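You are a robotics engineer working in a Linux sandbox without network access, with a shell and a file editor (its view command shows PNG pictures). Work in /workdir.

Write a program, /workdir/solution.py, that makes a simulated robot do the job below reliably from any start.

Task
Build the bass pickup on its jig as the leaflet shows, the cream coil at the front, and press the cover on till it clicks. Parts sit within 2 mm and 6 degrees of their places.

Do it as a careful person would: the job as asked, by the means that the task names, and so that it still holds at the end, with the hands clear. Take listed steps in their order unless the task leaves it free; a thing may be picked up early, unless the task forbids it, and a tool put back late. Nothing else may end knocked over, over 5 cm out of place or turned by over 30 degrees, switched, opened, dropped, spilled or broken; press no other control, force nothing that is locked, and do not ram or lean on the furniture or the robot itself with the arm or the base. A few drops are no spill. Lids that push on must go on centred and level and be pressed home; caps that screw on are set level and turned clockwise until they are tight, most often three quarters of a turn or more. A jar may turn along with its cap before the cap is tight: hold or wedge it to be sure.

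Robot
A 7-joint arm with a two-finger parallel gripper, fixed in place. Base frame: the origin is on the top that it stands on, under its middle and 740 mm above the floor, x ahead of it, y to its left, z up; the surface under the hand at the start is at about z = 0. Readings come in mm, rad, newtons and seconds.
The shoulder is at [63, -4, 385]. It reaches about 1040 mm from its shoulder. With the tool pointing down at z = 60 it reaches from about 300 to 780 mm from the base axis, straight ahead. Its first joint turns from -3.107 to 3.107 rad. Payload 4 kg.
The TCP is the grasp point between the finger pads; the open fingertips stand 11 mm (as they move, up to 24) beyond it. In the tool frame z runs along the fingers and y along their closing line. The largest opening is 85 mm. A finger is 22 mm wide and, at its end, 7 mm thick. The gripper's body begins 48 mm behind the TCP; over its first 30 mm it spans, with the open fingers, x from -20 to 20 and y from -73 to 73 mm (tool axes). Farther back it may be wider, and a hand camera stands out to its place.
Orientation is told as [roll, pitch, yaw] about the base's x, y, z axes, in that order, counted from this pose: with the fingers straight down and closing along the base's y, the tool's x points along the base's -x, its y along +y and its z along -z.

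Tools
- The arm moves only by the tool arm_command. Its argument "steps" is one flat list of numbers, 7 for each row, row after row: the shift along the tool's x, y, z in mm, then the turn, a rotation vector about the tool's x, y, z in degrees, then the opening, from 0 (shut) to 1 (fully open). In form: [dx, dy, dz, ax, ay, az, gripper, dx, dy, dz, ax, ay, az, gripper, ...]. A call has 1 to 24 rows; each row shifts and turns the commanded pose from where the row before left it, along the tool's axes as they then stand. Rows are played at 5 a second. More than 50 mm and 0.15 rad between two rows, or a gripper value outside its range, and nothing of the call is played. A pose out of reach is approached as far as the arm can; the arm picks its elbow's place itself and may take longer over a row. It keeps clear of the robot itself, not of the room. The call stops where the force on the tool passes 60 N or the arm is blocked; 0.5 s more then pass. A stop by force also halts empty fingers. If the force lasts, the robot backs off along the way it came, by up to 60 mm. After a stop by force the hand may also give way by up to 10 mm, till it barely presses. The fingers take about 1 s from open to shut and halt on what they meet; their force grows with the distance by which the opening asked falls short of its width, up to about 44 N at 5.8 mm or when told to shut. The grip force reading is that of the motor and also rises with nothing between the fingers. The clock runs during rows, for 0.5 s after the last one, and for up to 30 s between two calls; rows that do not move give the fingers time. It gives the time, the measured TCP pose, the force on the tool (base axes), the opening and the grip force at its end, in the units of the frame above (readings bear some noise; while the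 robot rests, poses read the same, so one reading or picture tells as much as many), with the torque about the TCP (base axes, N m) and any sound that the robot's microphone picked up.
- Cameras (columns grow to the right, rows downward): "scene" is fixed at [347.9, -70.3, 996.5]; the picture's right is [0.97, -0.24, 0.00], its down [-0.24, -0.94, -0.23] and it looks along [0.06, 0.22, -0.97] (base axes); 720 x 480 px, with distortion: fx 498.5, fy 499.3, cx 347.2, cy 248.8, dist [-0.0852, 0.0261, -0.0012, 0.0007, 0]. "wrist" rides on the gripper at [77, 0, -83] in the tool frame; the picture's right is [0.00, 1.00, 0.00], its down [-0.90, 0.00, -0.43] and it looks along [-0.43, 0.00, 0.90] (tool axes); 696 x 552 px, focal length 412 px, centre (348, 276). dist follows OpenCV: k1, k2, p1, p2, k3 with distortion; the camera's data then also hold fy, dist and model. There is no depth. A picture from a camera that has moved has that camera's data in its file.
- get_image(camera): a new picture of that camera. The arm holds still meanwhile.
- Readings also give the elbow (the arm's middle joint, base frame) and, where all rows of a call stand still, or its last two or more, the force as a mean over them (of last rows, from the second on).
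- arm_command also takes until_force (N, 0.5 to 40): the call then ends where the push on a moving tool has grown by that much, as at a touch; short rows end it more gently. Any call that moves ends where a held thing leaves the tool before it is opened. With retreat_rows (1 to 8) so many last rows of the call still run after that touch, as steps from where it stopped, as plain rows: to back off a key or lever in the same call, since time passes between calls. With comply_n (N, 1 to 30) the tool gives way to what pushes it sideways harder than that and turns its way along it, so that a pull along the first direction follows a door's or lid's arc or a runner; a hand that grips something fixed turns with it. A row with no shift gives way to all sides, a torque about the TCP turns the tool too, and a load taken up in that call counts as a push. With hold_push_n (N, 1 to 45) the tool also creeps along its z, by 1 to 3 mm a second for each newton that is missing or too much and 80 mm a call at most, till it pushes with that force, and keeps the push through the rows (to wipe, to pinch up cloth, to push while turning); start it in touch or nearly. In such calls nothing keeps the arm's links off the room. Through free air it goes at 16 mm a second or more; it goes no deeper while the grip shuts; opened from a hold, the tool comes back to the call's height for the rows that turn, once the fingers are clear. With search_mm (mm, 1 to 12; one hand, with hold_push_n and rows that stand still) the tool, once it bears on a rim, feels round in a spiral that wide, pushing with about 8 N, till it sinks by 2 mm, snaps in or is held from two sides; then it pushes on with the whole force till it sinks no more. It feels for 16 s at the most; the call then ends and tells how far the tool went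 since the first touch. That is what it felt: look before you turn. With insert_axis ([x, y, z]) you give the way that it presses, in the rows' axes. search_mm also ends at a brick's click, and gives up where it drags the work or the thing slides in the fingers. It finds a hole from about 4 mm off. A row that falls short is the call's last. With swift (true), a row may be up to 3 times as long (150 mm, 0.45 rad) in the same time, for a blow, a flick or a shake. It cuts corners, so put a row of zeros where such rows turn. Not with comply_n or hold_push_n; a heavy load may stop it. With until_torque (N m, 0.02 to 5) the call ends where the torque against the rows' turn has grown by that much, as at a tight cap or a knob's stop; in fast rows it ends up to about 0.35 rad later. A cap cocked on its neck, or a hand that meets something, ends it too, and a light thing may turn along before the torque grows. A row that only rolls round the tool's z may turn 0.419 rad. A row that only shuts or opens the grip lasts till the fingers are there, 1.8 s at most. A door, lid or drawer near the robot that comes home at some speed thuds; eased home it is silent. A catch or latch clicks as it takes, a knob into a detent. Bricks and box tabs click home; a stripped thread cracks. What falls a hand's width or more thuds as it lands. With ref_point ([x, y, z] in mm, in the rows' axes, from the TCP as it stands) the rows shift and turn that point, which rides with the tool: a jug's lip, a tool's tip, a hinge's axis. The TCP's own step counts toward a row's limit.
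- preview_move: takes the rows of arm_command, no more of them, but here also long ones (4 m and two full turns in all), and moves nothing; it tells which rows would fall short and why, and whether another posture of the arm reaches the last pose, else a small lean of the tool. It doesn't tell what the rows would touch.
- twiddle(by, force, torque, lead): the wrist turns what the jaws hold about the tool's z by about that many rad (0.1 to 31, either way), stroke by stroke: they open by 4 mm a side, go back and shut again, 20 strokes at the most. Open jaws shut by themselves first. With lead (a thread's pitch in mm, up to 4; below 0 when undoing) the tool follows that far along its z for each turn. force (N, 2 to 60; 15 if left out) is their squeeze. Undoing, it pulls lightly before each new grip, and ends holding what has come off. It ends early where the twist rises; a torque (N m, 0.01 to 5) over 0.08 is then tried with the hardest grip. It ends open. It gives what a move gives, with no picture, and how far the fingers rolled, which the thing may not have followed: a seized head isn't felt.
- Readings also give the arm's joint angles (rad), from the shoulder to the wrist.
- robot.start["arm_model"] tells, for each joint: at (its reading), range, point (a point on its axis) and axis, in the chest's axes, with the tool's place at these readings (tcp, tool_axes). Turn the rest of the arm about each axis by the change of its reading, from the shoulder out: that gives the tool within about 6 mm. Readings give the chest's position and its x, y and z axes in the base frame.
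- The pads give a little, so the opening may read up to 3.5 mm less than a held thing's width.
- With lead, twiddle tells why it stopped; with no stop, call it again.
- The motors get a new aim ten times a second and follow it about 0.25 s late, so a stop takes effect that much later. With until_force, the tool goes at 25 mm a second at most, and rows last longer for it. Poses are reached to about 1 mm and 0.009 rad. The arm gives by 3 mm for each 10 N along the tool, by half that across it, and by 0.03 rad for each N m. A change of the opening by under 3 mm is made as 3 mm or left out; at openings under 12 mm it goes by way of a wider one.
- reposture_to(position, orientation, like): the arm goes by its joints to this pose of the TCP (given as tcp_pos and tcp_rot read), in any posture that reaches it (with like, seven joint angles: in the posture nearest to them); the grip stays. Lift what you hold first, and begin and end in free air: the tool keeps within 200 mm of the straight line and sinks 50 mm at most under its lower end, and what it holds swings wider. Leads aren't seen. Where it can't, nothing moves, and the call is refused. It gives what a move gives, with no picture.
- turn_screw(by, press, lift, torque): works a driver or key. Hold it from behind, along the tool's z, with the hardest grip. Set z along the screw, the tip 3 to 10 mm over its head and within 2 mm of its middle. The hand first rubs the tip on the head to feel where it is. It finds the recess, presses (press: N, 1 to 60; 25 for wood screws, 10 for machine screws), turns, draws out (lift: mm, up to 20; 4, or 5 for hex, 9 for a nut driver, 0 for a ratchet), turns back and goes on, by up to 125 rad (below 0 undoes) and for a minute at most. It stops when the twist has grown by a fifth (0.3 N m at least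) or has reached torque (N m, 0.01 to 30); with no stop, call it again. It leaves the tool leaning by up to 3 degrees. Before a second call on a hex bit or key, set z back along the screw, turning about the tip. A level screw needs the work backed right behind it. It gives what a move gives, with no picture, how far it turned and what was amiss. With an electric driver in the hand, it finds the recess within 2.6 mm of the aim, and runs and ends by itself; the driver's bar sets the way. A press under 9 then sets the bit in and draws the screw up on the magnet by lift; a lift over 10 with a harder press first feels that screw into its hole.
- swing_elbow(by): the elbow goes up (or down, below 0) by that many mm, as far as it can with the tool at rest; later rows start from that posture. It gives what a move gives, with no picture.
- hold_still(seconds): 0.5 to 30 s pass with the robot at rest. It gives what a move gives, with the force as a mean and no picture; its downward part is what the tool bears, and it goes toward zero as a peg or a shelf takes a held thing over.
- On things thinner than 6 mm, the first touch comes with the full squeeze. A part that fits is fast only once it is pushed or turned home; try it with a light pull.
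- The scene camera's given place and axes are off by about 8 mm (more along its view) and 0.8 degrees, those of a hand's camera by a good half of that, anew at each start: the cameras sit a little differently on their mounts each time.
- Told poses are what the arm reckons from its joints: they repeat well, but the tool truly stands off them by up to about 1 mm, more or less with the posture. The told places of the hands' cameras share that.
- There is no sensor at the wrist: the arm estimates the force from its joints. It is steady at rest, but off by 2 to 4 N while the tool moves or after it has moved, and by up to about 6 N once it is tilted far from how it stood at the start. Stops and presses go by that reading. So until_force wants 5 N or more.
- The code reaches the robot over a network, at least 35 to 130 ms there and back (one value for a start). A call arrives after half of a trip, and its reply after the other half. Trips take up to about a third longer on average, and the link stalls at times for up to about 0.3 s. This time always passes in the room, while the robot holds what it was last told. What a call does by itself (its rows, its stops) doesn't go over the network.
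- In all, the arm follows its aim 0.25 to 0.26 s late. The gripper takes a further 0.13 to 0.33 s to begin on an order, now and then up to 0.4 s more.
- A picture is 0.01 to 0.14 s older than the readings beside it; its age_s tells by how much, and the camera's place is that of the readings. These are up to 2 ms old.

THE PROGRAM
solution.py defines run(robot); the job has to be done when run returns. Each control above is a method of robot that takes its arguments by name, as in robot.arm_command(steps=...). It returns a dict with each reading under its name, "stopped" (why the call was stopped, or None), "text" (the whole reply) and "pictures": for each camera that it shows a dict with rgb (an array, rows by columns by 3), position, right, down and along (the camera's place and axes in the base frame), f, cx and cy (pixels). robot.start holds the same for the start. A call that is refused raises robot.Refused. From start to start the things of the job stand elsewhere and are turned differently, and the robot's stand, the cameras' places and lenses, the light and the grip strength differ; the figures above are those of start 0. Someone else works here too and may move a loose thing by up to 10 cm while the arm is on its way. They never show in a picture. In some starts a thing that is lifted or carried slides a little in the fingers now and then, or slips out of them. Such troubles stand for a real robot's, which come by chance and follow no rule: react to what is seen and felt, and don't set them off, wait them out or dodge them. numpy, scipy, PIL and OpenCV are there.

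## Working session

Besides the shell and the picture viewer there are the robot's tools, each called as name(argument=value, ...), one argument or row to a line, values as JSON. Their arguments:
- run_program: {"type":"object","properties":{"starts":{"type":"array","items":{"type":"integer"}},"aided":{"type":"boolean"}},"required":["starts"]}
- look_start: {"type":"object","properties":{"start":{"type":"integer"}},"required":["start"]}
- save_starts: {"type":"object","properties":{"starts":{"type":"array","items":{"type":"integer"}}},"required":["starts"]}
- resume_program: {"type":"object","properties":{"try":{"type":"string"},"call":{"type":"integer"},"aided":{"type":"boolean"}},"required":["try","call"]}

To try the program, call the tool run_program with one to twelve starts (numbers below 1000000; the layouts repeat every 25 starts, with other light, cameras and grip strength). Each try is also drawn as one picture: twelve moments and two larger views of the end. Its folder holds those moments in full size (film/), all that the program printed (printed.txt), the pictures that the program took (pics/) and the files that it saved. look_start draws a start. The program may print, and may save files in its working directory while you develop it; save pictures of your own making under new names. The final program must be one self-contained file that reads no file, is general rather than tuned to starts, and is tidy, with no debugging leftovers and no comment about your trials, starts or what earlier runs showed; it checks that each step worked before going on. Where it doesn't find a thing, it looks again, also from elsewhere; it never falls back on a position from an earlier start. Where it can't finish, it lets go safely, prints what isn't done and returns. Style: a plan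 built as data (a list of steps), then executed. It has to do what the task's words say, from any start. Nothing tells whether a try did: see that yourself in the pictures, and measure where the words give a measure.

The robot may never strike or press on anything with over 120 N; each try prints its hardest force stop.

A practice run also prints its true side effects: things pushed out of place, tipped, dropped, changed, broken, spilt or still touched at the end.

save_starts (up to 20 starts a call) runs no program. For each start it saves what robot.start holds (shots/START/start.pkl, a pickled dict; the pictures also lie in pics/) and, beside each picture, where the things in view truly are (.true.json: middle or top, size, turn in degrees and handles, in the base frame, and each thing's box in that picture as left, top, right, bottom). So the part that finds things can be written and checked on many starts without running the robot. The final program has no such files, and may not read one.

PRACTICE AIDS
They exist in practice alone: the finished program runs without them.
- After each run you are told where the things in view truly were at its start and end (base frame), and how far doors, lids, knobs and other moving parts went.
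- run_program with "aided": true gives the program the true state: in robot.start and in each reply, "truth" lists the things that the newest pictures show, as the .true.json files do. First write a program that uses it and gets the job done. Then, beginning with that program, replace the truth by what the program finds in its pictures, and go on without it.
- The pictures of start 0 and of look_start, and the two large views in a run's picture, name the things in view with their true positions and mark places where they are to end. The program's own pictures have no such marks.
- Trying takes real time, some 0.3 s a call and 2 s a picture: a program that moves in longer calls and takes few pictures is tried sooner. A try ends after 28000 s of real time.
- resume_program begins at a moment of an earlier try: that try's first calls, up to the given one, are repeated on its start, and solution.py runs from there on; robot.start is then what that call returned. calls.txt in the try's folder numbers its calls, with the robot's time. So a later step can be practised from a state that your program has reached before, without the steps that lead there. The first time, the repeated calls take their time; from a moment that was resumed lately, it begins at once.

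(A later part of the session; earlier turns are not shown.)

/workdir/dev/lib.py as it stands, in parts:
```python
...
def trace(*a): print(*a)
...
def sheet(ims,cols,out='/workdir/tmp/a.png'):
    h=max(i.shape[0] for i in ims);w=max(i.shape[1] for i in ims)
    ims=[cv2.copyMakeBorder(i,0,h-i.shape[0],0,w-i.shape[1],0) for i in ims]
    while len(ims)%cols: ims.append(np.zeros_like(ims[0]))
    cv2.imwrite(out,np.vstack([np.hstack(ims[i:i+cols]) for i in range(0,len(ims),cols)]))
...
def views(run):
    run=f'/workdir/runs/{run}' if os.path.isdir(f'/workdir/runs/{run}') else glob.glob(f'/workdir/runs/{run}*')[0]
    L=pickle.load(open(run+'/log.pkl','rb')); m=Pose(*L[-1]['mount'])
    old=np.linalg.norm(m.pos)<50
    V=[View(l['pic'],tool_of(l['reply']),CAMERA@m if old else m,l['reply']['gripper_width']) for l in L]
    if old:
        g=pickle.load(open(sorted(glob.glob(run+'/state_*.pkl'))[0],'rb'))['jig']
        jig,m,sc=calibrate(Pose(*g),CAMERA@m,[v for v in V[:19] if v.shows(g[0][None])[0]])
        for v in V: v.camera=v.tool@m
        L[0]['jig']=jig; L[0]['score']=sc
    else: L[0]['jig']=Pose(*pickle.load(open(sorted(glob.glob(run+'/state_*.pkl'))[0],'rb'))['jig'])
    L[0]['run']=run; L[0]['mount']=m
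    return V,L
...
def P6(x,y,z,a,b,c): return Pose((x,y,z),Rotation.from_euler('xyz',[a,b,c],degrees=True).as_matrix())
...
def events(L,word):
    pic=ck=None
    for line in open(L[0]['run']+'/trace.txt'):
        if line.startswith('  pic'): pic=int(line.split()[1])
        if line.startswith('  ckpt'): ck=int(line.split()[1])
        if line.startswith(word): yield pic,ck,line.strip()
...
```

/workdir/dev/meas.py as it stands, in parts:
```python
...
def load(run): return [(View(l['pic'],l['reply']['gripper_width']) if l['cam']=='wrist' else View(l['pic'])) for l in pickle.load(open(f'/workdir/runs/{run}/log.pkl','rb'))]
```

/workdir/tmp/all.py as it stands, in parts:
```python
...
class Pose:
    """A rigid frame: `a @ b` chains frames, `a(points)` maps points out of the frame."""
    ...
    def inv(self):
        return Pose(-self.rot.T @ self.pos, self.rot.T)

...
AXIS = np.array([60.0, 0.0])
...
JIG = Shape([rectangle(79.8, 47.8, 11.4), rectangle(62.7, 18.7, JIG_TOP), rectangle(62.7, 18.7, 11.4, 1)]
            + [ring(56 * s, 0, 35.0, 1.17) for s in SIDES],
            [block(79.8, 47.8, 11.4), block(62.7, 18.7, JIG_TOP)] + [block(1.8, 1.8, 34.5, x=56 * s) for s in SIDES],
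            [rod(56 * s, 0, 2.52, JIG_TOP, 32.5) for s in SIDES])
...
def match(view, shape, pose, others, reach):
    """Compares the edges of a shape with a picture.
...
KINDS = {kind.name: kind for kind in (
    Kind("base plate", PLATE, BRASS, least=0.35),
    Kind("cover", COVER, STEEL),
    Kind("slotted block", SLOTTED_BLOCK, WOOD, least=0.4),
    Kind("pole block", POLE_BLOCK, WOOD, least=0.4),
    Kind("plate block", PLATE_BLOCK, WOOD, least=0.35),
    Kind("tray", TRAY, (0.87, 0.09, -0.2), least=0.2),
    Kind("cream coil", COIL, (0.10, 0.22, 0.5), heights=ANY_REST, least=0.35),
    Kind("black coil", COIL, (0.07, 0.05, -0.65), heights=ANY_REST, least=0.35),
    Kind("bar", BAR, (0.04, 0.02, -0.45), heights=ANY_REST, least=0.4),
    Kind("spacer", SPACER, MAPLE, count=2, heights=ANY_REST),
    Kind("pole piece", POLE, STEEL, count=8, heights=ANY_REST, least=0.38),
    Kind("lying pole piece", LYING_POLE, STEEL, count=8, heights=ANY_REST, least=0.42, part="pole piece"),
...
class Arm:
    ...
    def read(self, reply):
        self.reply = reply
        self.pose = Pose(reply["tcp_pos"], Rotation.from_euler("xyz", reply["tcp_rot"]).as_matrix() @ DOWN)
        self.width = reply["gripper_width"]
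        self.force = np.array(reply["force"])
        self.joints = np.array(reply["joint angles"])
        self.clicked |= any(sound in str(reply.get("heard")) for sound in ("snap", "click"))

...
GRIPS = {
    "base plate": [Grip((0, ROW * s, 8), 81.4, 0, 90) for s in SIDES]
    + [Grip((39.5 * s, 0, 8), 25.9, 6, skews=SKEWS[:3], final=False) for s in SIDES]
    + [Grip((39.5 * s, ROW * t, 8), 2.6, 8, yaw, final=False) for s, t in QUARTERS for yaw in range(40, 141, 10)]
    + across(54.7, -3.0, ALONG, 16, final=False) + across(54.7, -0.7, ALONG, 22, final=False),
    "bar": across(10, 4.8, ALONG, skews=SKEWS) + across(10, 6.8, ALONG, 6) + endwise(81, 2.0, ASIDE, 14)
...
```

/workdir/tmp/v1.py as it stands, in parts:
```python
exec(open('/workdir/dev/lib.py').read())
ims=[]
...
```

View /workdir/tmp/a.png

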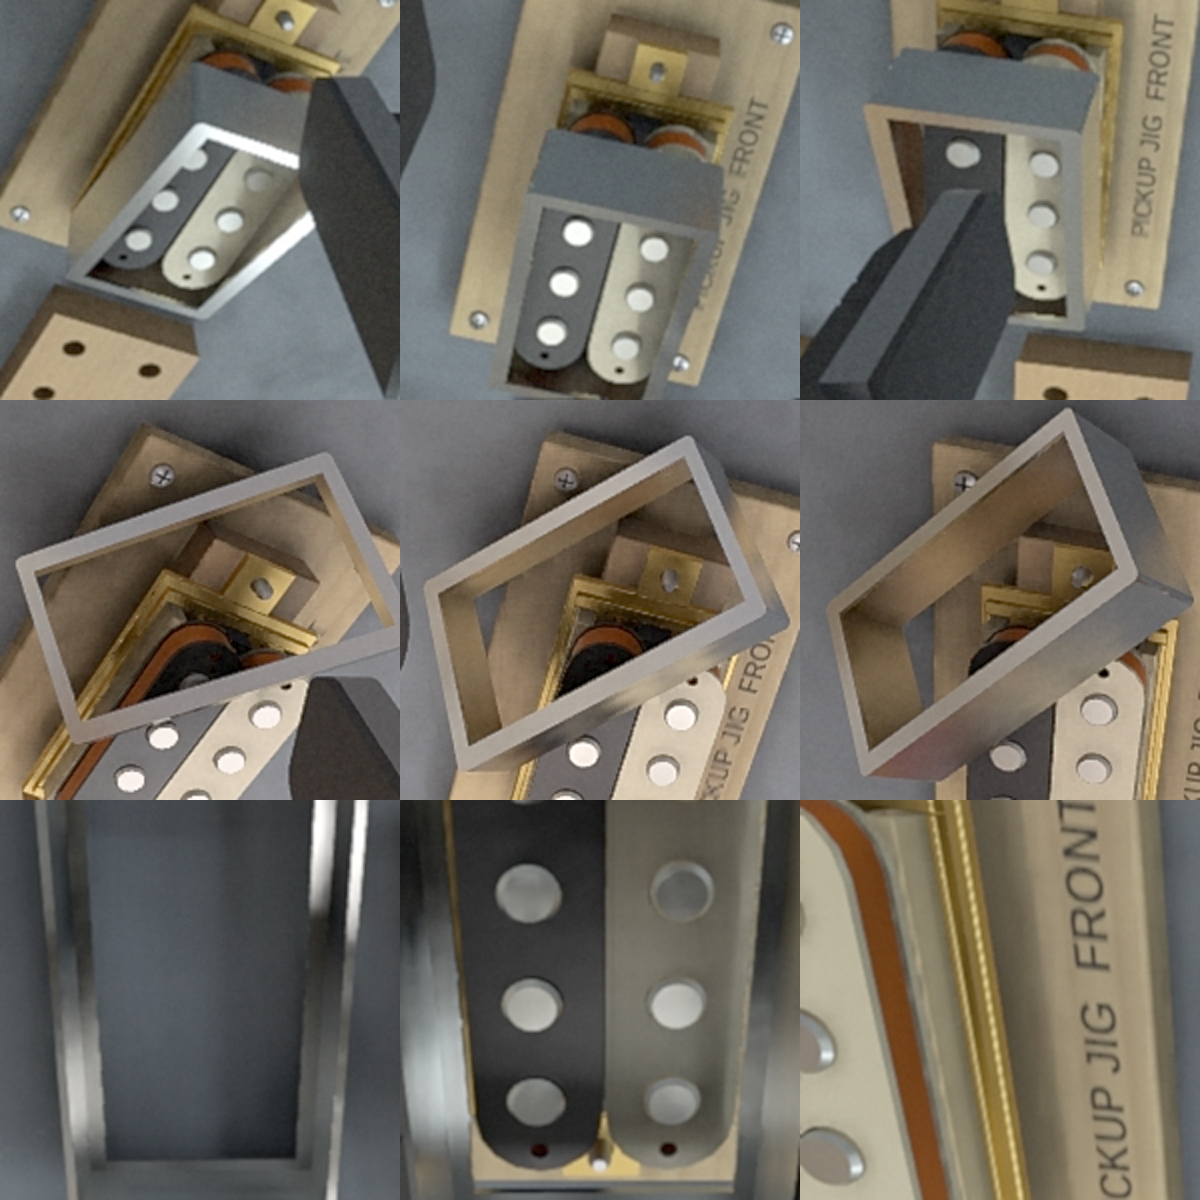

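```bash
cd /workdir; cat > tmp/lay.py <<'E'
exec(open('/workdir/dev/lib.py').read())
import re
out={}
for d in sorted(glob.glob('/workdir/runs/0*_start*'),reverse=True):
    n=int(d.split('start')[-1]); k=n%25
    if k in out or not os.path.exists(d+'/trace.txt') or not glob.glob(d+'/state_*.pkl'): continue
    t=open(d+'/trace.txt').read()
    if 'leaflet' not in t: continue
    f=sorted(glob.glob(d+'/state_*.pkl'),key=lambda p:int(p.split('_')[-1][:-4]))[0]
    s=pickle.load(open(f,'rb')); jig=Pose(*s['jig'])
    items=[]
    for line in t.split('\n'):
        m=re.match(r'\s+stock (.*) ([\d.]+) \((.*) \| (.*)\)',line)
        if m: items.append((m[1],jig.inv()@P6(*map(float,(m[3]+' '+m[4]).split()))))
        elif items: break
    out[k]=(jig,items,d)
pickle.dump({k:((j.pos,j.rot),[(n,p.pos,p.rot) for n,p in it]) for k,(j,it,d) in out.items()},open('tmp/lay.pkl','wb'))
col={'base plate':(0,200,255),'cover':(200,200,200),'cream coil':(180,230,255),'black coil':(255,120,0),'bar':(255,0,255),'spacer':(0,255,0),'tray':(0,0,255)}
ims=[]
for k in sorted(out):
    jig,items,d=out[k]; im=np.zeros((260,340,3),np.uint8); S=.45
    px=lambda p:np.round(np.c_[170+S*p[:,0],120-S*p[:,1]]*8).astype(np.int32)
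    for n,p in [('jig',Pose())]+items:
        sh=JIG if n=='jig' else KINDS[n].shape
        lo=sh.boxes[:,0].min(0); hi=sh.boxes[:,1].max(0)
        c=p(np.array([(lo[0],lo[1],0),(hi[0],lo[1],0),(hi[0],hi[1],0),(lo[0],hi[1],0)]))
        cv2.polylines(im,[px(c)],True,col.get(n,(255,255,255) if 'pole piece' in n else (60,110,160)),1,cv2.LINE_AA,3)
    cv2.putText(im,'%d (%d,%d,%d)'%(k,*jig.pos[:2],np.degrees(jig.yaw)),(3,12),0,.4,(255,255,255)); im[-1]=90; im[:,-1]=90
    ims.append(im)
print(sorted(out)); sheet(ims,5)
E
python tmp/lay.py
```

```text
[0, 1, 2, 3, 4, 5, 6, 7, 8, 9, 10, 11, 12, 13, 14, 15, 16, 17, 18, 19, 20, 21, 22, 23, 24]
```

View /workdir/tmp/a.png

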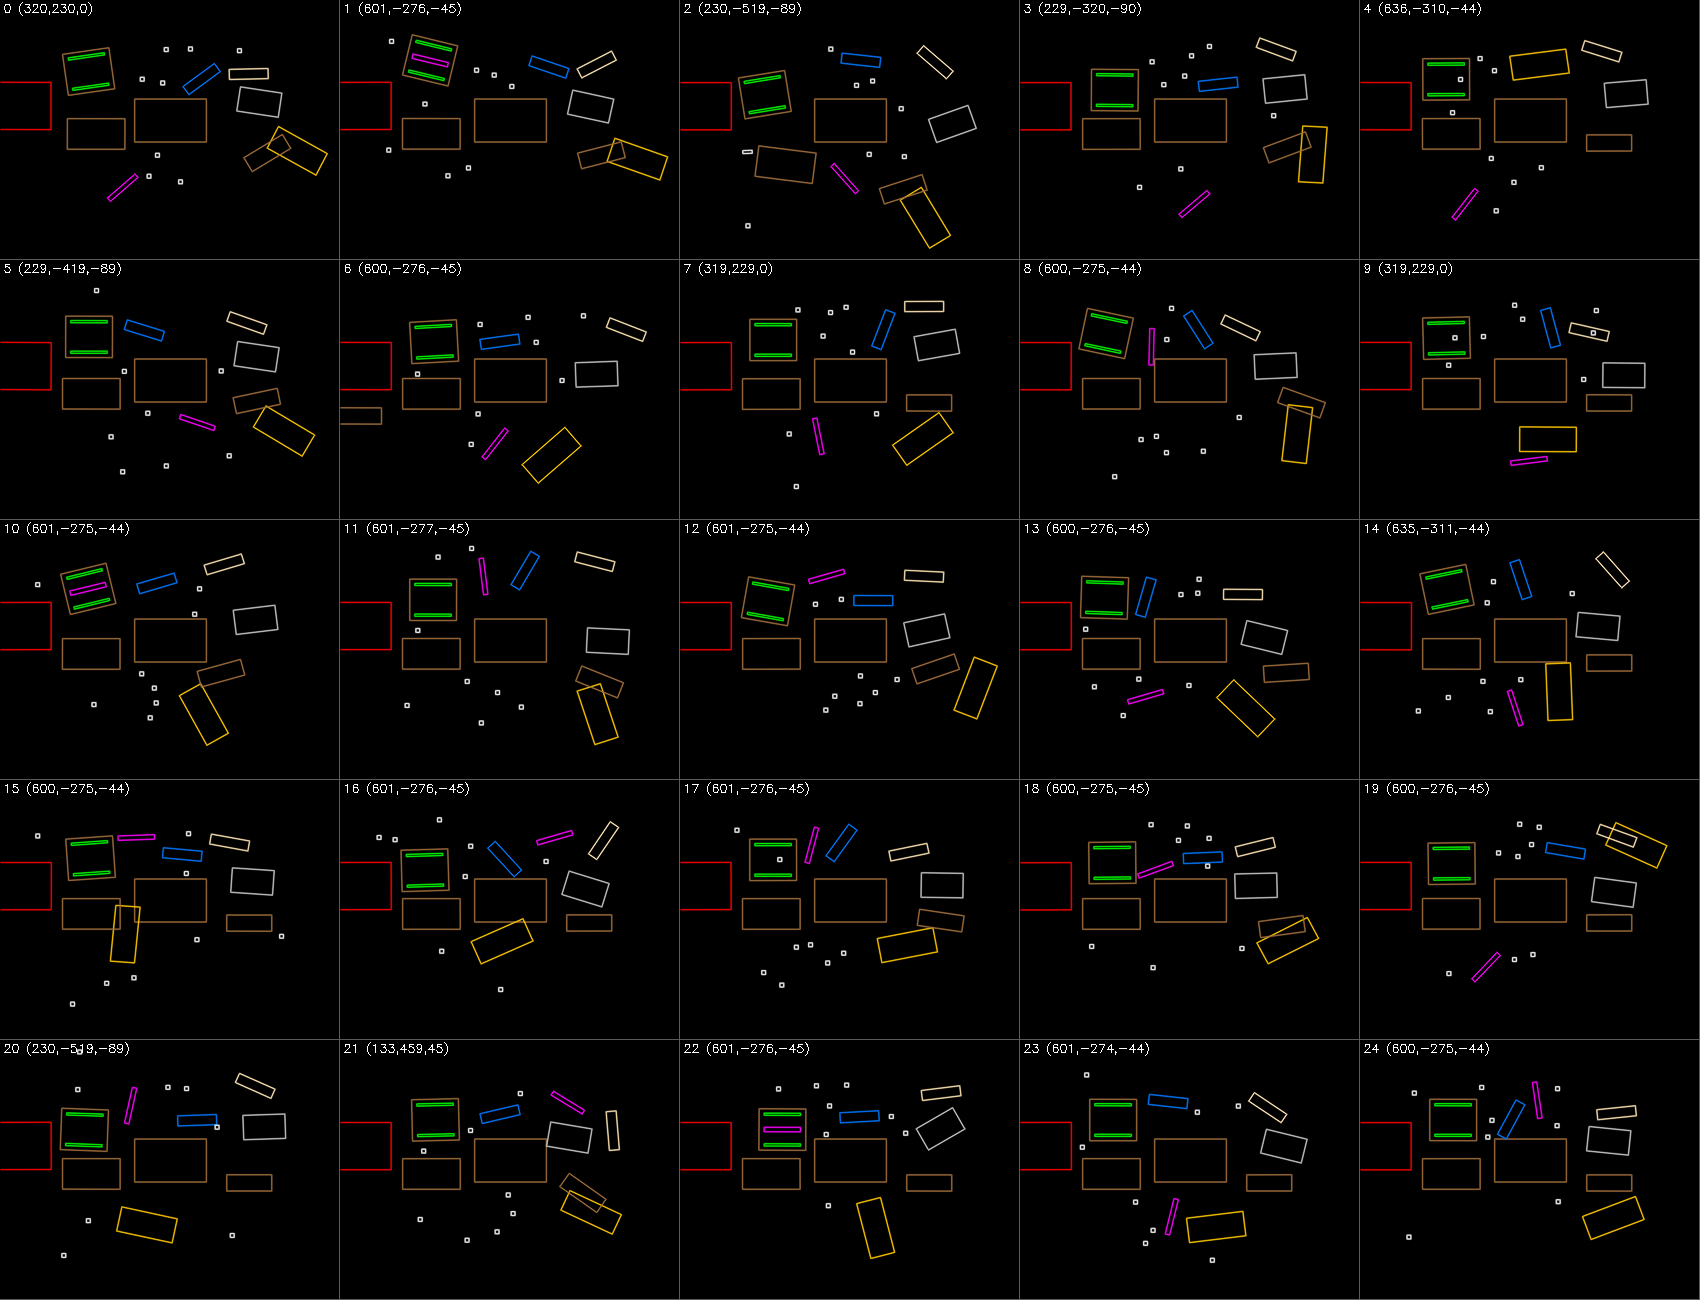

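```bash
cd /workdir; cat dev/bench.py dev/grasp.py
```

```text
# ---------------------------------------------------------------- the bench

LEAFLET_TOP, LEAFLET_SLOPE, LEAFLET_HALF, LEAFLET_DEPTH = 270.0, rad(55), 210.0, 90.0
STATION_LEFT, STATION_RIGHT, NEIGHBOUR_LEAFLET = -300.0, 400.0, 172.0
OVER_ALL, OVERHANG = 305.0, 31.0
GAZE = np.array([-math.sin(rad(18)), 0.0, math.cos(rad(18))])


class Bench:
    """What is known of the room: the jig (y points away from its front), the leaflet behind it, and the things."""

    def __init__(self):
        self.jig = None
        self.leaflet = None
        self.leaflet_half = np.inf
        self.hue = None
        self.fixed = []
        self.loose = []
        self.built = []

    @property
    def things(self):
        return self.fixed + self.built + self.loose

    def besides(self, thing):
        return [other for other in self.things if other is not thing]

    def on_work(self, thing):
        return (np.abs(self.jig.inv()(thing.pose.pos) - (0, 0, 50)) < (70, 35, 28)).all()

    def way_out(self, thing):
        """The shift that draws a thing out from under the plate, where that overhangs the jig's block."""
        u, v, z = self.jig.inv()(thing.pose(skin_of(thing.shape.boxes, 3.0))).T
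        under = v[(np.abs(u) < 52) & (np.abs(v) < OVERHANG) & (z < JIG_TOP - 6)]
        if len(self.built) < 2 or not len(under):
            return np.zeros(3)
        return self.jig.rot @ (0, math.copysign(OVERHANG - np.abs(under).min(), under.mean()), 0.5)

    def on_station(self, points, margin=0.0):
        """Which points lie in this station's free room: before the sloping leaflets and short of the bench's end."""
        points = np.atleast_2d(points)
        u, v, z = self.jig.inv()(points).T
        slope = np.where(z < LEAFLET_TOP, np.maximum(z, 0) / math.tan(LEAFLET_SLOPE), np.inf) - margin
        aside, behind, _ = self.leaflet.inv()(points).T
        beside = np.abs(aside) > self.leaflet_half + margin
        return (behind < slope + LEAFLET_DEPTH * beside) & (u < STATION_RIGHT - margin) \
            & ((u > STATION_LEFT + margin) | (v < NEIGHBOUR_LEAFLET + slope))

    def centre_leaflet(self, views):
        """Finds the leaflet's ends, as the stretch over which the pictures show its foot against the table."""
        aside = np.arange(-400.0, 400.0, 4.0)
        paper, table = (self.leaflet(np.outer(aside, (1, 0, 0)) + offset) for offset in ((0, 5, 7), (0, -8, 0)))
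        votes = count = 0
        for view in views:
            contrast = np.subtract(*view.tints_at(np.array([paper, table]))) * (2, 2, 1)
            seen = view.shows(paper) & view.shows(table)
            votes, count = votes + seen * np.clip(np.linalg.norm(contrast, axis=1) - 0.15, -0.1, 0.1), count + seen
        stretch = ndimage.uniform_filter1d(votes / np.maximum(count, 1), round(LEAFLET_HALF / 2), mode="constant")
        self.leaflet, self.leaflet_half = self.leaflet @ flat(aside[np.argmax(stretch)], 0), LEAFLET_HALF + 12
        sheet = Shape([np.zeros((0, 9))], [block(self.leaflet_half, 160, 0.5)])
        middle = self.leaflet @ Pose(rot=turn([LEAFLET_SLOPE, 0, 0])) @ flat(0, 162)
        self.fixed = [Thing(Kind("leaflet", sheet, None), middle)]

    def hits(self, points, margin, ignored=None):
        """The things that come within a margin of the points."""
        low = points[points[:, 2] < 70]
        return [thing for thing in self.besides(ignored)
                if len(low) and np.abs(low - thing.pose.pos).max(1).min() < 110
                and inside(thing.shape.boxes, thing.pose.inv()(low), margin).any()]

    def passes(self, tool, opening, floor):
        """Whether the arm reaches the pose with its hand above a floor and clear of the room."""
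        if posture(tool) is None:
            return False
        hand = tool(hand_skin(round(opening)))
        points = np.vstack([hand, tool(corners_of(finger_boxes(opening)[[0, 4]]).reshape(-1, 3))])
        if self.leaflet is None:
            return points[:, 2].min() > LEAFLET_TOP and not inside(STAND_BOXES, points, 8).any()
        return hand[:, 2].min() > floor and self.on_station(points, 4).all() \
            and not inside(STAND_BOXES, points, 6).any()

    def allows(self, tool, opening, floor=10.0):
        """The same for a pose to work at, where the last joint must also be well short of its end."""
        return winding(tool) < 2.3 and self.passes(tool, opening, floor)

    def viewpoint(self, target, distance, twist=-math.pi, lean=0.0):
        """A tool pose from which the wrist camera sees the target, as near as can be to this twist and outward lean."""
        options = [(abs(more_lean) + 0.25 * abs(more_twist) + 0.1 * farther, more_lean, more_twist, farther)
                   for more_lean in range(-48, 61, 12) for more_twist in range(-120, 121, 30)
                   for farther in (0, 40, 90)]
        for _, more_lean, more_twist, farther in sorted(options):
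            rot = from_polar(azimuth(target), 1, 0, 0, -lean - rad(more_lean), twist + rad(more_twist)).rot
            tool = Pose(target - rot @ (CAMERA.pos + GAZE * (distance + farther)), rot)
            if tool.pos[2] > 85 and np.linalg.norm(tool.pos[:2] - AXIS) > 200 and self.allows(tool, FULL_OPENING, 70):
                return tool
        return None

    def route(self, start, goal, last_joint, opening, height):
        """Rows from one pose to another: up, across with the TCP at a height or over it, and down.

        From the very edge of its reach the hand draws in, or out, as it rises.
        """
        outward = turn_z(azimuth(start.pos))[:, 0]
        levels = (height, height + 50, height + 120, max(height, OVER_ALL))
        for pull, level, bow in itertools.product((0, -35, 35, -80), levels, (0.0, 0.5, 1.0)):
            first, last = (pose.raised(max(0.0, level - pose.pos[2])) for pose in (start.shifted(pull * outward), goal))
            rows = sweep(first, last, last_joint, bow)
            if all(self.passes(pose, opening, 56) for pose in [first] * (pull != 0) + rows):
                return line(start, first) + rows + line(last, goal)
        return None


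# ---------------------------------------------------------------- choosing a grasp

Grip = namedtuple("Grip", "tip width cost yaw pitches skews final rights",
                  defaults=(0, (0, 8, -8, 16, -16, 24, -24, 32, -32, 40, -40, 48, -48), (0,), True, None))
Grip.__doc__ = """A way to hold a thing, in the thing's frame.

tip: the middle of the fingertips. yaw: the closing line's turn from y. pitches: how far the hand may lean about that
line. skews: how far it may come turned, to let the closing fingers swing the thing round. final: firm enough to fit
the thing with. rights: the kind and frame that the thing gets when it is stood up. Angles are in degrees.
"""
Grasp = namedtuple("Grasp", "tool held kind width opening direct")
SKEWS = (0, 14, -14, 26, -26, 38, -38)
EASY_REACH = 800.0


def tool_on(grip, pitch, flip):
    """The tool's pose in the thing's frame; as the hand leans, the fingertips' lower corner keeps its height."""
    rot = turn_z(rad(grip.yaw)) @ turn([0, rad(pitch), 0]) @ turn_z(flip) @ DOWN
    corner = min(7.0, abs(pitch) / 4)
    anchor = (-math.copysign(corner, rot[2, 0]), 0, tip_reach(grip.width))
    return Pose(grip.tip - rot @ anchor + UP * (11 - corner) * math.sin(rad(abs(pitch))), rot)


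def across(width, tip, offsets, cost=0.0, **more):
    return [Grip((x, 0, tip), width, cost + 0.12 * abs(x), **more) for x in offsets]


def endwise(length, tip, offsets, cost, **more):
    """Grips by the two ends, each with the leans at which the pads still cover them."""
    def covers(grip, pitch):
        aside, _, ahead = tool_on(grip, pitch, 0).inv()((0, 0, tip + 3.75))
        return abs(aside) < max(10.6, abs(grip.tip[1]) + 0.1) and ahead < tip_reach(length)

    grips = [Grip((0, y, tip), length, cost + 0.3 * abs(y), 90, final=False, **more) for y in offsets]
    return [grip._replace(pitches=[pitch for pitch in grip.pitches if covers(grip, pitch)]) for grip in grips]


def by_corners(width):
    """A hand that leans far holds with the corners of its fingertips alone, so these go down to the thing's foot."""
    return across(width, 0.5, ALONG, -2, pitches=(24, -24, 32, -32, 40, -40, 48, -48), skews=SKEWS, final=False)


ASIDE = (0, 4, -4, 8, -8)
ALONG = (0, 8, -8, 16, -16, 24, -24)
GRIPS = {
    "base plate": [Grip((0, ROW * s, 8), 81.4, 0, 90) for s in SIDES]
    + [Grip((39.5 * s, 0, 8), 25.9, 6, skews=SKEWS[:3], final=False) for s in SIDES]
    + [Grip((39.5 * s, ROW * t, 8), 2.6, 8, yaw, final=False) for s, t in QUARTERS for yaw in range(40, 141, 10)]
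    + across(54.7, -3.0, ALONG, 16, final=False) + across(54.7, -0.7, ALONG, 22, final=False),
    "bar": across(10, 4.8, ALONG, skews=SKEWS) + across(10, 6.8, ALONG, 6) + endwise(81, 2.0, ASIDE, 14)
    + across(10, 2.0, (32, -32), 16, final=False) + by_corners(10),
    "spacer": across(4.9, 4.5, ALONG) + across(4.9, 5.8, ALONG, 8, skews=SKEWS)
    + across(4.9, 5.8, (32, -32, 40, -40), 14, final=False) + endwise(80.8, 4.0, ASIDE + (10.5, -10.5), 22)
    + across(4.9, 7.9, ALONG, 30, final=False),
    "leaning spacer": endwise(80.8, -1.0, ASIDE, 0),
    "flat spacer": [Grip((0, 1.2 * s, -0.5), 80.8, 0, 90, (58 * s, 52 * s), final=False,
                         rights=("spacer", Pose((0, -4.95 * s, 2.45), turn([-s * math.pi / 2, 0, 0]))))
                    for s in SIDES]
    + endwise(80.8, -1.0, ASIDE + (12, -12), 16) + across(9.9, -1.0, ALONG + (34, -34), 26, skews=SKEWS, final=False),
    "cream coil": across(22.6, 2.5, ALONG, skews=SKEWS) + across(22.6, 7.0, ALONG, 3) + by_corners(22.6),
    "black coil": across(22.6, 7.7, ALONG) + across(22.6, 2.0, ALONG, skews=SKEWS, final=False) + by_corners(22.6),
    **{f"{coil} on edge": across(11, 13.0, ALONG, skews=SKEWS, final=False) + across(11, 17, ALONG, 5, final=False)
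       for coil in ("cream coil", "black coil")},
    "pole piece": [Grip((0, 0, tip), 9.5, cost, yaw)
                   for tip, cost in ((13.5, 0), (17, 4), (19.5, 10)) for yaw in range(0, 180, 10)],
    "lying pole piece": [Grip((6.0 * s, 0, 0.6), 9.5, 0, pitches=(55 * s, 45 * s, 35 * s), final=False,
                              rights=("pole piece", LAID_POLE[s])) for s in SIDES]
    + across(9.5, 0.5, (0, 6, -6, 12, -12), 20, skews=SKEWS, final=False)
    + endwise(23, 0.5, ASIDE + (10.5, -10.5), 23, skews=(0, 7, -7, 14, -14, 22, -22, 30, -30)),
    "cover": across(54.6, 7.0, ALONG, skews=SKEWS[:5]) + across(54.6, 16.0, ALONG, 5)
    + [Grip((44.6 * s, 0, 10), 4.2, 10, 90, skews=SKEWS[:5], final=False) for s in SIDES],
}


def backed_off(tool, distance):
    return tool @ Pose((0, 0, -distance))


def lifted(tool):
    """The two poses by which a grasped thing leaves its place: straight up, then back along the fingers."""
    return [tool.raised(28), backed_off(tool.raised(28), 30)]


def grasp_options(thing):
    """All grasps of a thing that its grips allow, the most promising first, each with the room to keep round it."""
    options = []
    for grip in GRIPS.get(thing.kind.name, ()):
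        for pitch, skew, flip in itertools.product(grip.pitches, grip.skews, (0, math.pi)):
            square = tool_on(grip, pitch, flip)
            tool = thing.pose @ flat(*grip.tip[:2], 0, rad(skew)) @ flat(-grip.tip[0], -grip.tip[1]) @ square
            direct = grip.final and not skew and abs(pitch) <= 16
            cost = grip.cost + 12 * (not direct) + 0.2 * abs(skew) + winding(tool) \
                + (0 if grip.rights else 0.2 * abs(pitch) + 4 * tool.tilt)
            name, frame = grip.rights or (thing.kind.name, flat(0, 0, 0, rad(grip.yaw) * (thing.shape is POLE)))
            held = square.inv() @ frame
            if grip.rights and held.inv()(hand_skin(round(grip.width)))[:, 2].min() < 10:
                continue
            span = grip.width / math.cos(rad(skew)) + 22 * abs(math.tan(rad(skew)))
            for gap, margin, more_cost in ((6.0, 4.0, 0), (3.5, 2.0, 2), (2.0, 0.7, 7)):
                opening = max(NARROW, round(span + 2 * gap))
                if opening <= FULL_OPENING:
                    grasp = Grasp(tool, held, KINDS[name], grip.width, opening, direct)
                    options.append((cost + more_cost, margin, skew, grasp))
    return sorted(options, key=lambda option: option[0])


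def choose_grasp(bench, thing, handy_only=False):
    """The best free grasp and no blockers; or else None and the parts that stand in the way of a good one.

    A handy grasp is one with which the thing can be fitted or stood up. For a toppled thing, the fingertips may touch
    what it lies on.
    """
    blockers = []
    for _, margin, skew, grasp in grasp_options(thing):
        if handy_only and not grasp.direct and grasp.kind is thing.kind:
            continue
        tool = grasp.tool
        fingers = tool(finger_skin(grasp.width, grasp.opening))
        if thing.kind.toppled:
            fingers[:, 2] = np.maximum(fingers[:, 2], thing.pose.pos[2] + margin + 2.5)
        if fingers[:, 2].min() < bench.jig.pos[2] - 1.6 or any(
                np.linalg.norm(move.pos) < 6 and np.linalg.norm(rotvec(move.rot)) < 0.12
                for move in (tool.inv() @ failed for failed in thing.failed_grasps)):
            continue
        if not all(bench.allows(pose, grasp.opening) for pose in [tool, backed_off(tool, 55)] + lifted(tool)):
            continue
        hit = bench.hits(fingers, margin, thing) + bench.hits(tool(hand_skin(round(grasp.opening))), 8, thing)
        if skew:
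            hit += bench.hits((tool @ grasp.held)(skin_of(thing.shape.boxes, 4.0)) + UP, 0.5, thing)
        if not hit:
            return (grasp, []) if grasp.direct or not blockers else (None, blockers)
        if grasp.direct and not blockers and all(other.kind.name in GRIPS and other in bench.loose for other in hit):
            blockers = hit
    return None, blockers


def as_felt(grasp, width):
    """A spacer that lies askew may roll either way between the closing fingers; their opening tells which.

    One that leans is taken as flat, as it will lie when it is put down.
    """
    if grasp.kind.shape is LEANING_SPACER:
        return grasp._replace(kind=KINDS["flat spacer"], held=grasp.held @ flat(0, 0, -2.2))
    if grasp.kind.part == "spacer" and grasp.width < 20 and (width > 7.5) != (grasp.width > 7.5):
        name, thickness = ("flat spacer", 9.9) if width > 7.5 else ("spacer", 4.9)
        return grasp._replace(kind=KINDS[name], width=thickness, direct=False)
    return grasp


def burdens(bench, thing):
    """The parts that lie on a thing or stand in it."""
    def rests_on(other):
        points = thing.pose.inv()(other.pose(skin_of(other.shape.boxes, 3.0)))
        above = points[points[:, 2] > thing.shape.boxes[0, 1, 2] + 1] * (1, 1, 0) + (0, 0, 0.5)
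        return inside(thing.shape.boxes, above).any()
    return [other for other in bench.loose if other is not thing and other.kind.name in GRIPS and rests_on(other)]


def awkwardness(thing, others):
    """How much of the room that fingers need round a thing the others take up, and how far it lies past easy reach."""
    hx, hy = np.abs(thing.shape.boxes[:, :, :2]).max((0, 1)) + 18
    room = thing.pose(np.mgrid[-hx:hx:4, -hy:hy:4, 4:17:12].reshape(3, -1).T)
    return sum(inside(other.shape.boxes, other.pose.inv()(room)).sum() for other in others) \
        + 2 * max(0.0, np.linalg.norm(thing.pose.pos[:2] - AXIS) - EASY_REACH)


def drag_poses(bench, thing, shift):
    """The tool's poses, with the shut fingertips on top of a thing, at both ends of a shift; None if there are none."""
    def free(tool):
        return bench.allows(tool, 0) and bench.allows(tool.raised(14), 0) and not bench.hits(tool(hand_skin(0)), 8) \
            and not bench.hits(tool.raised(3)(finger_skin(0, 0)), 1.5, thing)

    top = max(high[2] for low, high in thing.shape.boxes if (high - low).min() > 2.9)
    spots = [spot + (0, aside, 0) for spot in top_points(thing.shape) if top - 1 < spot[2] < top + 1
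             for aside in (0, 8, -8)]
    for pitch, spot in itertools.product((0, 16, -16, 32, -32, -40, -46, -52), sorted(spots, key=np.linalg.norm)):
        pos = thing.pose(spot)
        for yaw, flip in itertools.product((thing.pose.yaw + math.pi / 2, thing.pose.yaw, azimuth(pos)), (0, math.pi)):
            start, *ends = (flat(*pos, yaw) @ tool_on(Grip(np.zeros(3), 0.0, 0), pitch * share, flip)
                            for share in (1, 0.7, 0.85, 1))
            for end in ends if free(start) else ():
                if all(map(free, line(start, end.shifted(shift), 7.0))):
                    return start, end.shifted(shift)
    return None


def choose_drag(bench, thing, spared):
    """For a thing that cannot be grasped: what to drag and how; itself, a part beside it, or a block not spared."""
    others = bench.besides(thing)
    neighbours = [other for other in bench.loose if other is not thing and other.shape is not POLE
                  and np.linalg.norm(other.pose.pos - thing.pose.pos) < 150
                  and (other.kind.name in GRIPS or other.kind.tint is WOOD and other.kind not in spared)]
    options = []
    for mover in [thing] + neighbours:
        body = mover.pose(skin_of(mover.shape.boxes, 4.0) * 0.9) + 2 * UP
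        for heading, distance in itertools.product(range(0, 360, 30), (14, 28, 56) if mover is thing else (14, 28)):
            shift = turn_z(mover.pose.yaw + rad(heading)) @ (distance, 0, 0)
            after = Thing(mover.kind, mover.pose.shifted(shift))
            swept = (body + shift * gone / distance for gone in range(distance, 0, -7))
            if bench.on_station(body + shift, 10).all() and not any(bench.hits(points, 0, mover) for points in swept):
                left = awkwardness(after, others) if mover is thing else \
                    awkwardness(thing, [after if other is mover else other for other in others]) + 10
                options.append((left + distance / 2, mover, shift))
    for cost, mover, shift in sorted(options, key=lambda option: option[0]):
        poses = cost < awkwardness(thing, others) and drag_poses(bench, mover, shift)
        if poses:
            return mover, *poses
    return None, None, None


def free_place(bench, kind, held, width, near):
    """A level pose on the table, with room round it and in easy reach, and the tool's pose to set it down there."""
    spots = [bench.jig((u, v, 0)) for u in range(-200, 301, 20) for v in range(-200, 161, 20)]
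    outline = skin_of(kind.shape.boxes, 6.0) * (1, 1, 0.1)
    opening = min(FULL_OPENING, round(width + 12))
    fingers = finger_skin(width, opening)
    over = max(0.0, -held.inv()(fingers)[:, 2].min())
    for room in (34, 22, 12):
        for spot in sorted(spots, key=lambda spot: np.linalg.norm(spot - near)):
            if not 400 < np.linalg.norm(spot[:2] - AXIS) < 620:
                continue
            for yaw in (0, 180, 30, -30, 150, -150, 60, -60, 120, -120, 90, -90):
                pose = flat(*spot, azimuth(spot) + rad(yaw))
                tool = (pose @ held.inv()).raised(over)
                if not bench.on_station(pose(outline), 50).all() or bench.hits(pose(outline), room):
                    continue
                if winding(tool) < 1.9 and all(bench.allows(one, opening) for one in [tool] + lifted(tool)) \
                        and not bench.hits(tool(np.vstack([fingers, hand_skin(opening)])), 6) \
                        and choose_grasp(bench, Thing(kind, pose), kind.shape is not COIL_ON_EDGE)[0]:
                    return pose, tool
    return None, None
```

```bash
cd /workdir; cat dev/kin.py dev/arm.py; ls tmp/*.py | tr '\n' ' '
```

```text
# ---------------------------------------------------------------- the arm's build

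AXIS = np.array([60.0, 0.0])
SHOULDER_HEIGHT, UPPER_ARM, FOREARM, HAND = 385.0, 420.8, 314.4, 309.5
WRIST_SPAN = (256.0, 727.0)
WRIST_BENT = 0.22
FULL_OPENING, NARROW, EMPTY = 85.0, 12.5, 0.5
CAMERA = Pose((77.0, 0.0, -83.0), np.array([[0, 1, 0], [-0.9024, 0, -0.4309], [-0.4309, 0, 0.9024]]).T)


def block(hx, hy, top, foot=0.0, x=0.0, y=0.0):
    """A box as its low and high corner."""
    return (x - hx, y - hy, foot), (x + hx, y + hy, top)


def corners_of(boxes):
    return np.array([[(x, y, z) for x in box[:, 0] for y in box[:, 1] for z in box[:, 2]] for box in np.array(boxes)])


def skin_of(boxes, pitch):
    """Points on the faces of boxes, at most a pitch apart."""
    points = []
    for low, high in np.array(boxes, float):
        axes = [np.linspace(a, b, math.ceil(abs(b - a) / pitch) + 1) for a, b in zip(low, high)]
        grid = np.stack(np.meshgrid(*axes), -1)
        points.append(grid[((grid == low) | (grid == high)).any(-1)])
    return np.vstack(points)


def inside(boxes, points, margin=0.0):
    return ((points > boxes[:, :1] - margin) & (points < boxes[:, 1:] + margin)).all(2).any(0)


def tip_reach(width):
    """How far the fingertips stand beyond the TCP at this opening."""
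    return 24.0 - 57.2 + math.sqrt(57.2 ** 2 - (width / 2 - 6) ** 2)


def finger_boxes(width):
    half, tip = width / 2, tip_reach(width)
    return np.array([box for side in (1, -1) for box in (
        block(11, 3.5, tip, tip - 38, y=side * (half + 3.5)),
        block(7.5, 3.5, tip - 3, tip - 45, y=side * (half + 10.5)),
        block(20, 10, tip - 38, tip - 56, y=side * (half + 11)),
        block(20, 25, tip - 50, -75, y=side * (half + 26)))])


@functools.lru_cache(None)
def finger_skin(width, opening):
    """Points round the space that the ends of the fingers sweep as they shut from an opening to a width."""
    half, sweep, tip = width / 2, (opening - width) / 4, tip_reach(width)
    return skin_of([box for side in SIDES for box in (
        block(11, 3.5 + sweep, tip, tip - 38, y=side * (half + 3.5 + sweep)),
        block(7.5, 3, tip - 4, tip - 38, y=side * (opening / 2 + 10)))], 3.0)


@functools.lru_cache(None)
def hand_skin(opening):
    """Points round the hand behind its fingers: linkage, body, wrist and camera."""
    return skin_of([block(20, 38 + 0.41 * opening, -25, -78), block(32, 40, -52, -78), block(42, 45, -78, -HAND),
                    block(20, 20, -66, -115, x=80), block(45, 48, -140, -185, x=40)], 16.0)


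STAND_BOXES = np.array([block(101, 169, 104, 73, x=21, y=48), block(28, 28, 700, 104, x=-15, y=165),
                        block(48, 48, 400, 0, x=60)])


def azimuth(pos):
    return math.atan2(pos[1] - AXIS[1], pos[0] - AXIS[0])


def polar(pose):
    """A tool pose as azimuth, radius, height, lean (two numbers) and twist about the first joint."""
    bearing = azimuth(pose.pos)
    local = turn_z(-bearing) @ pose.rot @ DOWN
    lean = unit(np.cross(UP, local[:, 2])) * math.acos(min(1.0, local[2, 2]))
    twist = Pose(rot=turn(-lean) @ local).yaw % (2 * math.pi) - 2 * math.pi
    return np.array([bearing, np.linalg.norm(pose.pos[:2] - AXIS), pose.pos[2], lean[0], lean[1], twist])


def winding(tool):
    """How far the last joint stands from the middle of its range at this tool pose."""
    return abs(polar(tool)[5] + math.pi)


def from_polar(bearing, radius, z, lean_x, lean_y, twist):
    return Pose((AXIS[0] + radius * math.cos(bearing), AXIS[1] + radius * math.sin(bearing), z),
                turn_z(bearing) @ turn([lean_x, lean_y, 0]) @ turn_z(twist) @ DOWN)


def posture(pose):
    """The joint angles, elbow up, for a tool pose; None out of reach, at a joint's end or near a wrist flip."""
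    wrist = pose((0, 0, -HAND))
    out, up = np.linalg.norm(wrist[:2] - AXIS), wrist[2] - SHOULDER_HEIGHT
    span = math.hypot(out, up)
    if not WRIST_SPAN[0] < span < WRIST_SPAN[1] or out < 150:
        return None
    elbow = math.acos((span ** 2 - UPPER_ARM ** 2 - FOREARM ** 2) / (2 * UPPER_ARM * FOREARM))
    shoulder = math.atan2(out, up) - math.acos((UPPER_ARM ** 2 + span ** 2 - FOREARM ** 2) / (2 * UPPER_ARM * span))
    hand = turn([0, -shoulder - elbow, 0]) @ turn_z(-azimuth(wrist)) @ pose.rot
    if hand[0, 2] < WRIST_BENT or hand[2, 2] < math.cos(1.95):
        return None
    swivel = math.atan2(hand[1, 2], hand[0, 2])
    hand = turn_z(-swivel) @ hand
    roll = wrap(math.pi - math.atan2(hand[1, 0], hand[1, 1]))
    return np.array([azimuth(wrist), shoulder, 0.0, elbow, -swivel, math.acos(hand[2, 2]), roll])


# ---------------------------------------------------------------- moving the arm

class Setback(Exception):
    """A move or a check went wrong; the step starts over, after a look round the place if one is given."""

    def __init__(self, reason, place=None):
        super().__init__(reason)
        self.place = place


def rows_along(curve, step=42.0):
    """Cuts a curve of poses, given for 0 to 1, into rows that the arm accepts."""
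    count = 1
    while True:
        poses = [curve(k / count) for k in range(count + 1)]
        moves = [a.inv() @ b for a, b in zip(poses, poses[1:])]
        excess = max(max(np.linalg.norm(move.pos) / step, np.linalg.norm(rotvec(move.rot)) / 0.14) for move in moves)
        if excess <= 1.0001:
            return poses[1:]
        count = math.ceil(count * excess)


def line(start, goal, step=42.0):
    change = np.r_[goal.pos - start.pos, rotvec(goal.rot @ start.rot.T)]
    return rows_along(lambda share: start.nudged(change * share), step)


def through(poses, step):
    return [pose for start, goal in zip(poses, poses[1:]) for pose in line(start, goal, step)]


def sweep(start, goal, last_joint, bow):
    """A path that never winds the wrist past its end: straight for bow 0, round the first joint for bow 1."""
    first, last = polar(start), polar(goal)
    first[5] = last_joint - math.pi + wrap(first[5] - last_joint + math.pi)
    last[0] = first[0] + wrap(last[0] - first[0])

    def curve(share):
        values = first + (last - first) * share
        pos = bow * from_polar(*values).pos + (1 - bow) * (start.pos + (goal.pos - start.pos) * share)
        return from_polar(*polar(Pose(pos, DOWN))[:3], *values[3:])
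    return rows_along(curve)


class Arm:
    def __init__(self, robot):
        self.robot = robot
        self.opening = FULL_OPENING
        self.clicked = False
        self.read(robot.start)
        self.aim, self.lately = self.pose, self.pose.pos
        self.mount = self.pose.inv() @ camera_of(robot.start["pictures"]["wrist"])

    def read(self, reply):
        self.reply = reply
        self.pose = Pose(reply["tcp_pos"], Rotation.from_euler("xyz", reply["tcp_rot"]).as_matrix() @ DOWN)
        self.width = reply["gripper_width"]
        self.force = np.array(reply["force"])
        self.joints = np.array(reply["joint angles"])
        self.clicked |= any(sound in str(reply.get("heard")) for sound in ("snap", "click"))

    def play(self, path, **options):
        """Sends a path as rows, and tells whether the arm got to its end. A number in it sets the opening.

        `lately` keeps the place a few rows back, since a loss is noticed only that much later.
        """
        for first in range(0, len(path), 24):
            steps, trail = [], [self.aim.pos]
            for item in path[first:first + 24]:
                pose = item if isinstance(item, Pose) else self.aim
                self.opening = self.opening if pose is item else min(item, FULL_OPENING)
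                move = self.aim.inv() @ pose
                steps += [*move.pos, *np.degrees(rotvec(move.rot)), self.opening / FULL_OPENING]
                self.aim = pose
                trail.append(pose.pos)
            self.read(self.robot.arm_command(steps=[float(value) for value in steps], **options))
            self.lately = trail[max(0, np.linalg.norm(np.array(trail) - self.pose.pos, axis=1).argmin() - 3)]
            if self.reply["stopped"] or np.linalg.norm(self.pose.pos - self.aim.pos) > 25:
                trace('   short', self.reply['stopped'], self.pose.pos - self.aim.pos, self.joints) if not options else None  #dbg
                turned = np.abs(np.reshape(steps, (-1, 7))[:, 3:6]).max() > 0.5
                self.aim = Pose(self.pose.pos, self.pose.rot if turned else self.aim.rot)
                self.opening = min(self.width, FULL_OPENING) if self.opening else 0.0
                return False
        return True

    def move(self, path):
        if not self.play(path):
            raise Setback("the arm was stopped on its way")

    def glide(self, path):
        """Moves through free air, and draws the aim toward where the arm has come to rest."""
        self.move(path + path[-1:])
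        shift, twist = self.pose.pos - self.aim.pos, rotvec(self.pose.rot @ self.aim.rot.T)
        self.aim = self.aim.nudged(np.r_[0.7 * shift, 0.5 * twist])

    def feel(self, path, force):
        """Follows a straight path till the tool touches something."""
        start, way = self.aim, unit(path[-1].pos - self.aim.pos)
        if not self.play(path, until_force=force):
            self.aim = start.shifted(way * ((self.pose.pos - start.pos) @ way))

    def relaxed(self):
        """The aim at which the tool stays where it is and presses on nothing."""
        return Pose(self.pose.pos, self.aim.rot)

    def raise_elbow(self):
        """Brings the elbow back up where it has drifted sideways."""
        upright = posture(self.pose)
        sag = 0 if upright is None else SHOULDER_HEIGHT + UPPER_ARM * math.cos(upright[1]) - self.reply["elbow"][2]
        if sag > 25:
            self.read(self.robot.swing_elbow(by=float(sag)))
            self.aim = self.pose

    def unflip(self):
        """Brings a wrist that has flipped over back to its usual posture; for free air only."""
        self.read(self.robot.reposture_to(position=self.reply["tcp_pos"], orientation=self.reply["tcp_rot"],
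                                          like=posture(self.pose).tolist()))
        self.aim = self.pose

    def look(self):
        reply = self.robot.get_image(camera="wrist")
        LOG.append(dict(cam='wrist', jpg=None, pic={k: v for k, v in reply['pictures']['wrist'].items()}, reply={k: v for k, v in self.reply.items() if k != 'pictures'}, truth=reply.get('truth'), mount=(self.mount.pos, self.mount.rot)))  #dbg
        trace('  pic', len(LOG) - 1, 't', self.reply['time'])  #dbg
        return View(reply["pictures"]["wrist"], self.pose, self.mount, self.width)
tmp/all.py tmp/c1.py tmp/c2.py tmp/d1.py tmp/d2.py tmp/d3.py tmp/e.py tmp/ed1.py tmp/f1.py tmp/final.py tmp/final_a.py tmp/final_b.py tmp/final_c.py tmp/final_d.py tmp/j1.py tmp/k1.py tmp/k2.py tmp/l1.py tmp/l2.py tmp/l3.py tmp/lay.py tmp/m1.py tmp/m2.py tmp/m3.py tmp/m4.py tmp/mont.py tmp/o1.py tmp/o2.py tmp/o3.py tmp/q.py tmp/s1.py tmp/slides.py tmp/slides2.py tmp/sol_022.py tmp/sol_027.py tmp/sol_030.py tmp/t.py tmp/t2.py tmp/t2b.py tmp/t3.py tmp/t5.py tmp/t_plate.py tmp/t_slide.py tmp/t_stock.py tmp/t_wall.py tmp/v1.py tmp/v2.py tmp/v3.py 
```

```bash
cd /workdir; cat > tmp/lay2.py <<'E'
exec(open('/workdir/dev/lib.py').read())
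D=pickle.load(open('tmp/lay.pkl','rb'))
for k in sorted(D):
    jig=Pose(*D[k][0]); it=[(n,Pose(p,r)) for n,p,r in D[k][1] if n in GRIPS]
    r=[(round(np.linalg.norm(jig(p.pos)[:2]-AXIS)),n) for n,p in it]
    print(k,np.round(jig.inv()((0,0,0))[:2]),round(np.degrees(jig.yaw)),len(it),min(r),max(r),'vmax',round(max(p.pos[1] for n,p in it)),[ (n,round(p.pos[2]),round(np.degrees(p.tilt))) for n,p in it if p.pos[2]>2 and n!='spacer' or p.tilt>.02])
E
python tmp/lay2.py; grep -h "^leaflet" runs/055*/trace.txt runs/049*/trace.txt | cut -c1-60 | awk '{printf "%s %s %s; ", $2,$3,$8}'
```

```text
0 [-320. -230.] 0 15 (174, 'bar') (566, 'base plate') vmax 159 [('base plate', 13, 13)]
1 [-621. -230.] -45 15 (331, 'pole piece') (866, 'base plate') vmax 176 [('base plate', 12, 11), ('bar', 9, 0)]
2 [-520. -230.] -90 15 (299, 'pole piece') (768, 'cream coil') vmax 159 [('base plate', 8, 7)]
3 [-320. -230.] -90 15 (209, 'pole piece') (607, 'cream coil') vmax 165 [('base plate', 13, 13)]
4 [-670. -230.] -45 14 (482, 'bar') (876, 'cover') vmax 154 [('base plate', 9, 11), ('pole piece', 9, 0)]
5 [-419. -229.] -90 15 (291, 'pole piece') (674, 'base plate') vmax 200 []
6 [-620. -230.] -45 15 (422, 'pole piece') (887, 'cream coil') vmax 144 [('base plate', 16, 0)]
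7 [-320. -229.] 0 15 (140, 'pole piece') (578, 'cream coil') vmax 164 []
8 [-620. -230.] -45 15 (410, 'pole piece') (818, 'base plate') vmax 160 [('base plate', 9, 8)]
9 [-320. -229.] 0 15 (261, 'bar') (559, 'pole piece') vmax 167 [('pole piece', 9, 0)]
10 [-620. -230.] -45 15 (410, 'pole piece') (801, 'cover') vmax 169 [('bar', 8, 0)]
11 [-621. -230.] -45 15 (351, 'pole piece') (847, 'cream coil') vmax 205 [('base plate', 9, 9)]
12 [-620. -230.] -45 15 (457, 'spacer') (860, 'base plate') vmax 143 []
13 [-620. -230.] -45 15 (373, 'pole piece') (766, 'cover') vmax 136 []
14 [-670. -229.] -45 15 (379, 'pole piece') (880, 'cream coil') vmax 157 []
15 [-620. -229.] -45 15 (363, 'pole piece') (831, 'pole piece') vmax 148 [('base plate', 12, 13)]
16 [-620. -230.] -45 15 (432, 'pole piece') (848, 'cream coil') vmax 179 [('base plate', 6, 7)]
17 [-621. -231.] -45 15 (386, 'pole piece') (813, 'cover') vmax 156 [('pole piece', 9, 0)]
18 [-620. -230.] -45 15 (368, 'pole piece') (800, 'base plate') vmax 168 [('base plate', 12, 16)]
19 [-620. -230.] -45 15 (397, 'pole piece') (870, 'base plate') vmax 169 [('base plate', 11, 9)]
20 [-520. -230.] -90 15 (285, 'pole piece') (783, 'cream coil') vmax 241 []
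21 [-420. -230.] 45 15 (226, 'pole piece') (693, 'cream coil') vmax 149 [('base plate', 13, 29)]
22 [-620. -230.] -45 15 (481, 'spacer') (849, 'cream coil') vmax 168 [('bar', 8, 0)]
23 [-620. -230.] -45 15 (401, 'pole piece') (815, 'cover') vmax 190 []
24 [-620. -230.] -45 15 (308, 'pole piece') (823, 'cream coil') vmax 162 []
(23.03 210.20 -5.00); (46.45 204.09 -6.50); (43.49 219.02 1.50); (39.49 192.44 -2.00); (32.97 220.80 -5.00); (5.51 223.42 -2.00); (114.97 184.07 2.50); (78.91 184.59 5.00); (36.95 223.45 -5.00); (60.93 205.38 4.50); (25.50 203.71 1.50); (-49.48 231.82 1.50); (122.43 173.25 -1.17); (24.36 206.60 -4.11); (46.20 203.67 -5.86); (41.72 219.84 1.57); (33.84 198.29 -1.82); (33.49 225.24 -4.48); (0.11 224.69 -2.70); (109.89 180.51 1.31); (76.83 182.23 4.40); (42.62 225.26 -4.61); (59.85 203.16 4.91); (23.75 209.49 1.79); 
```

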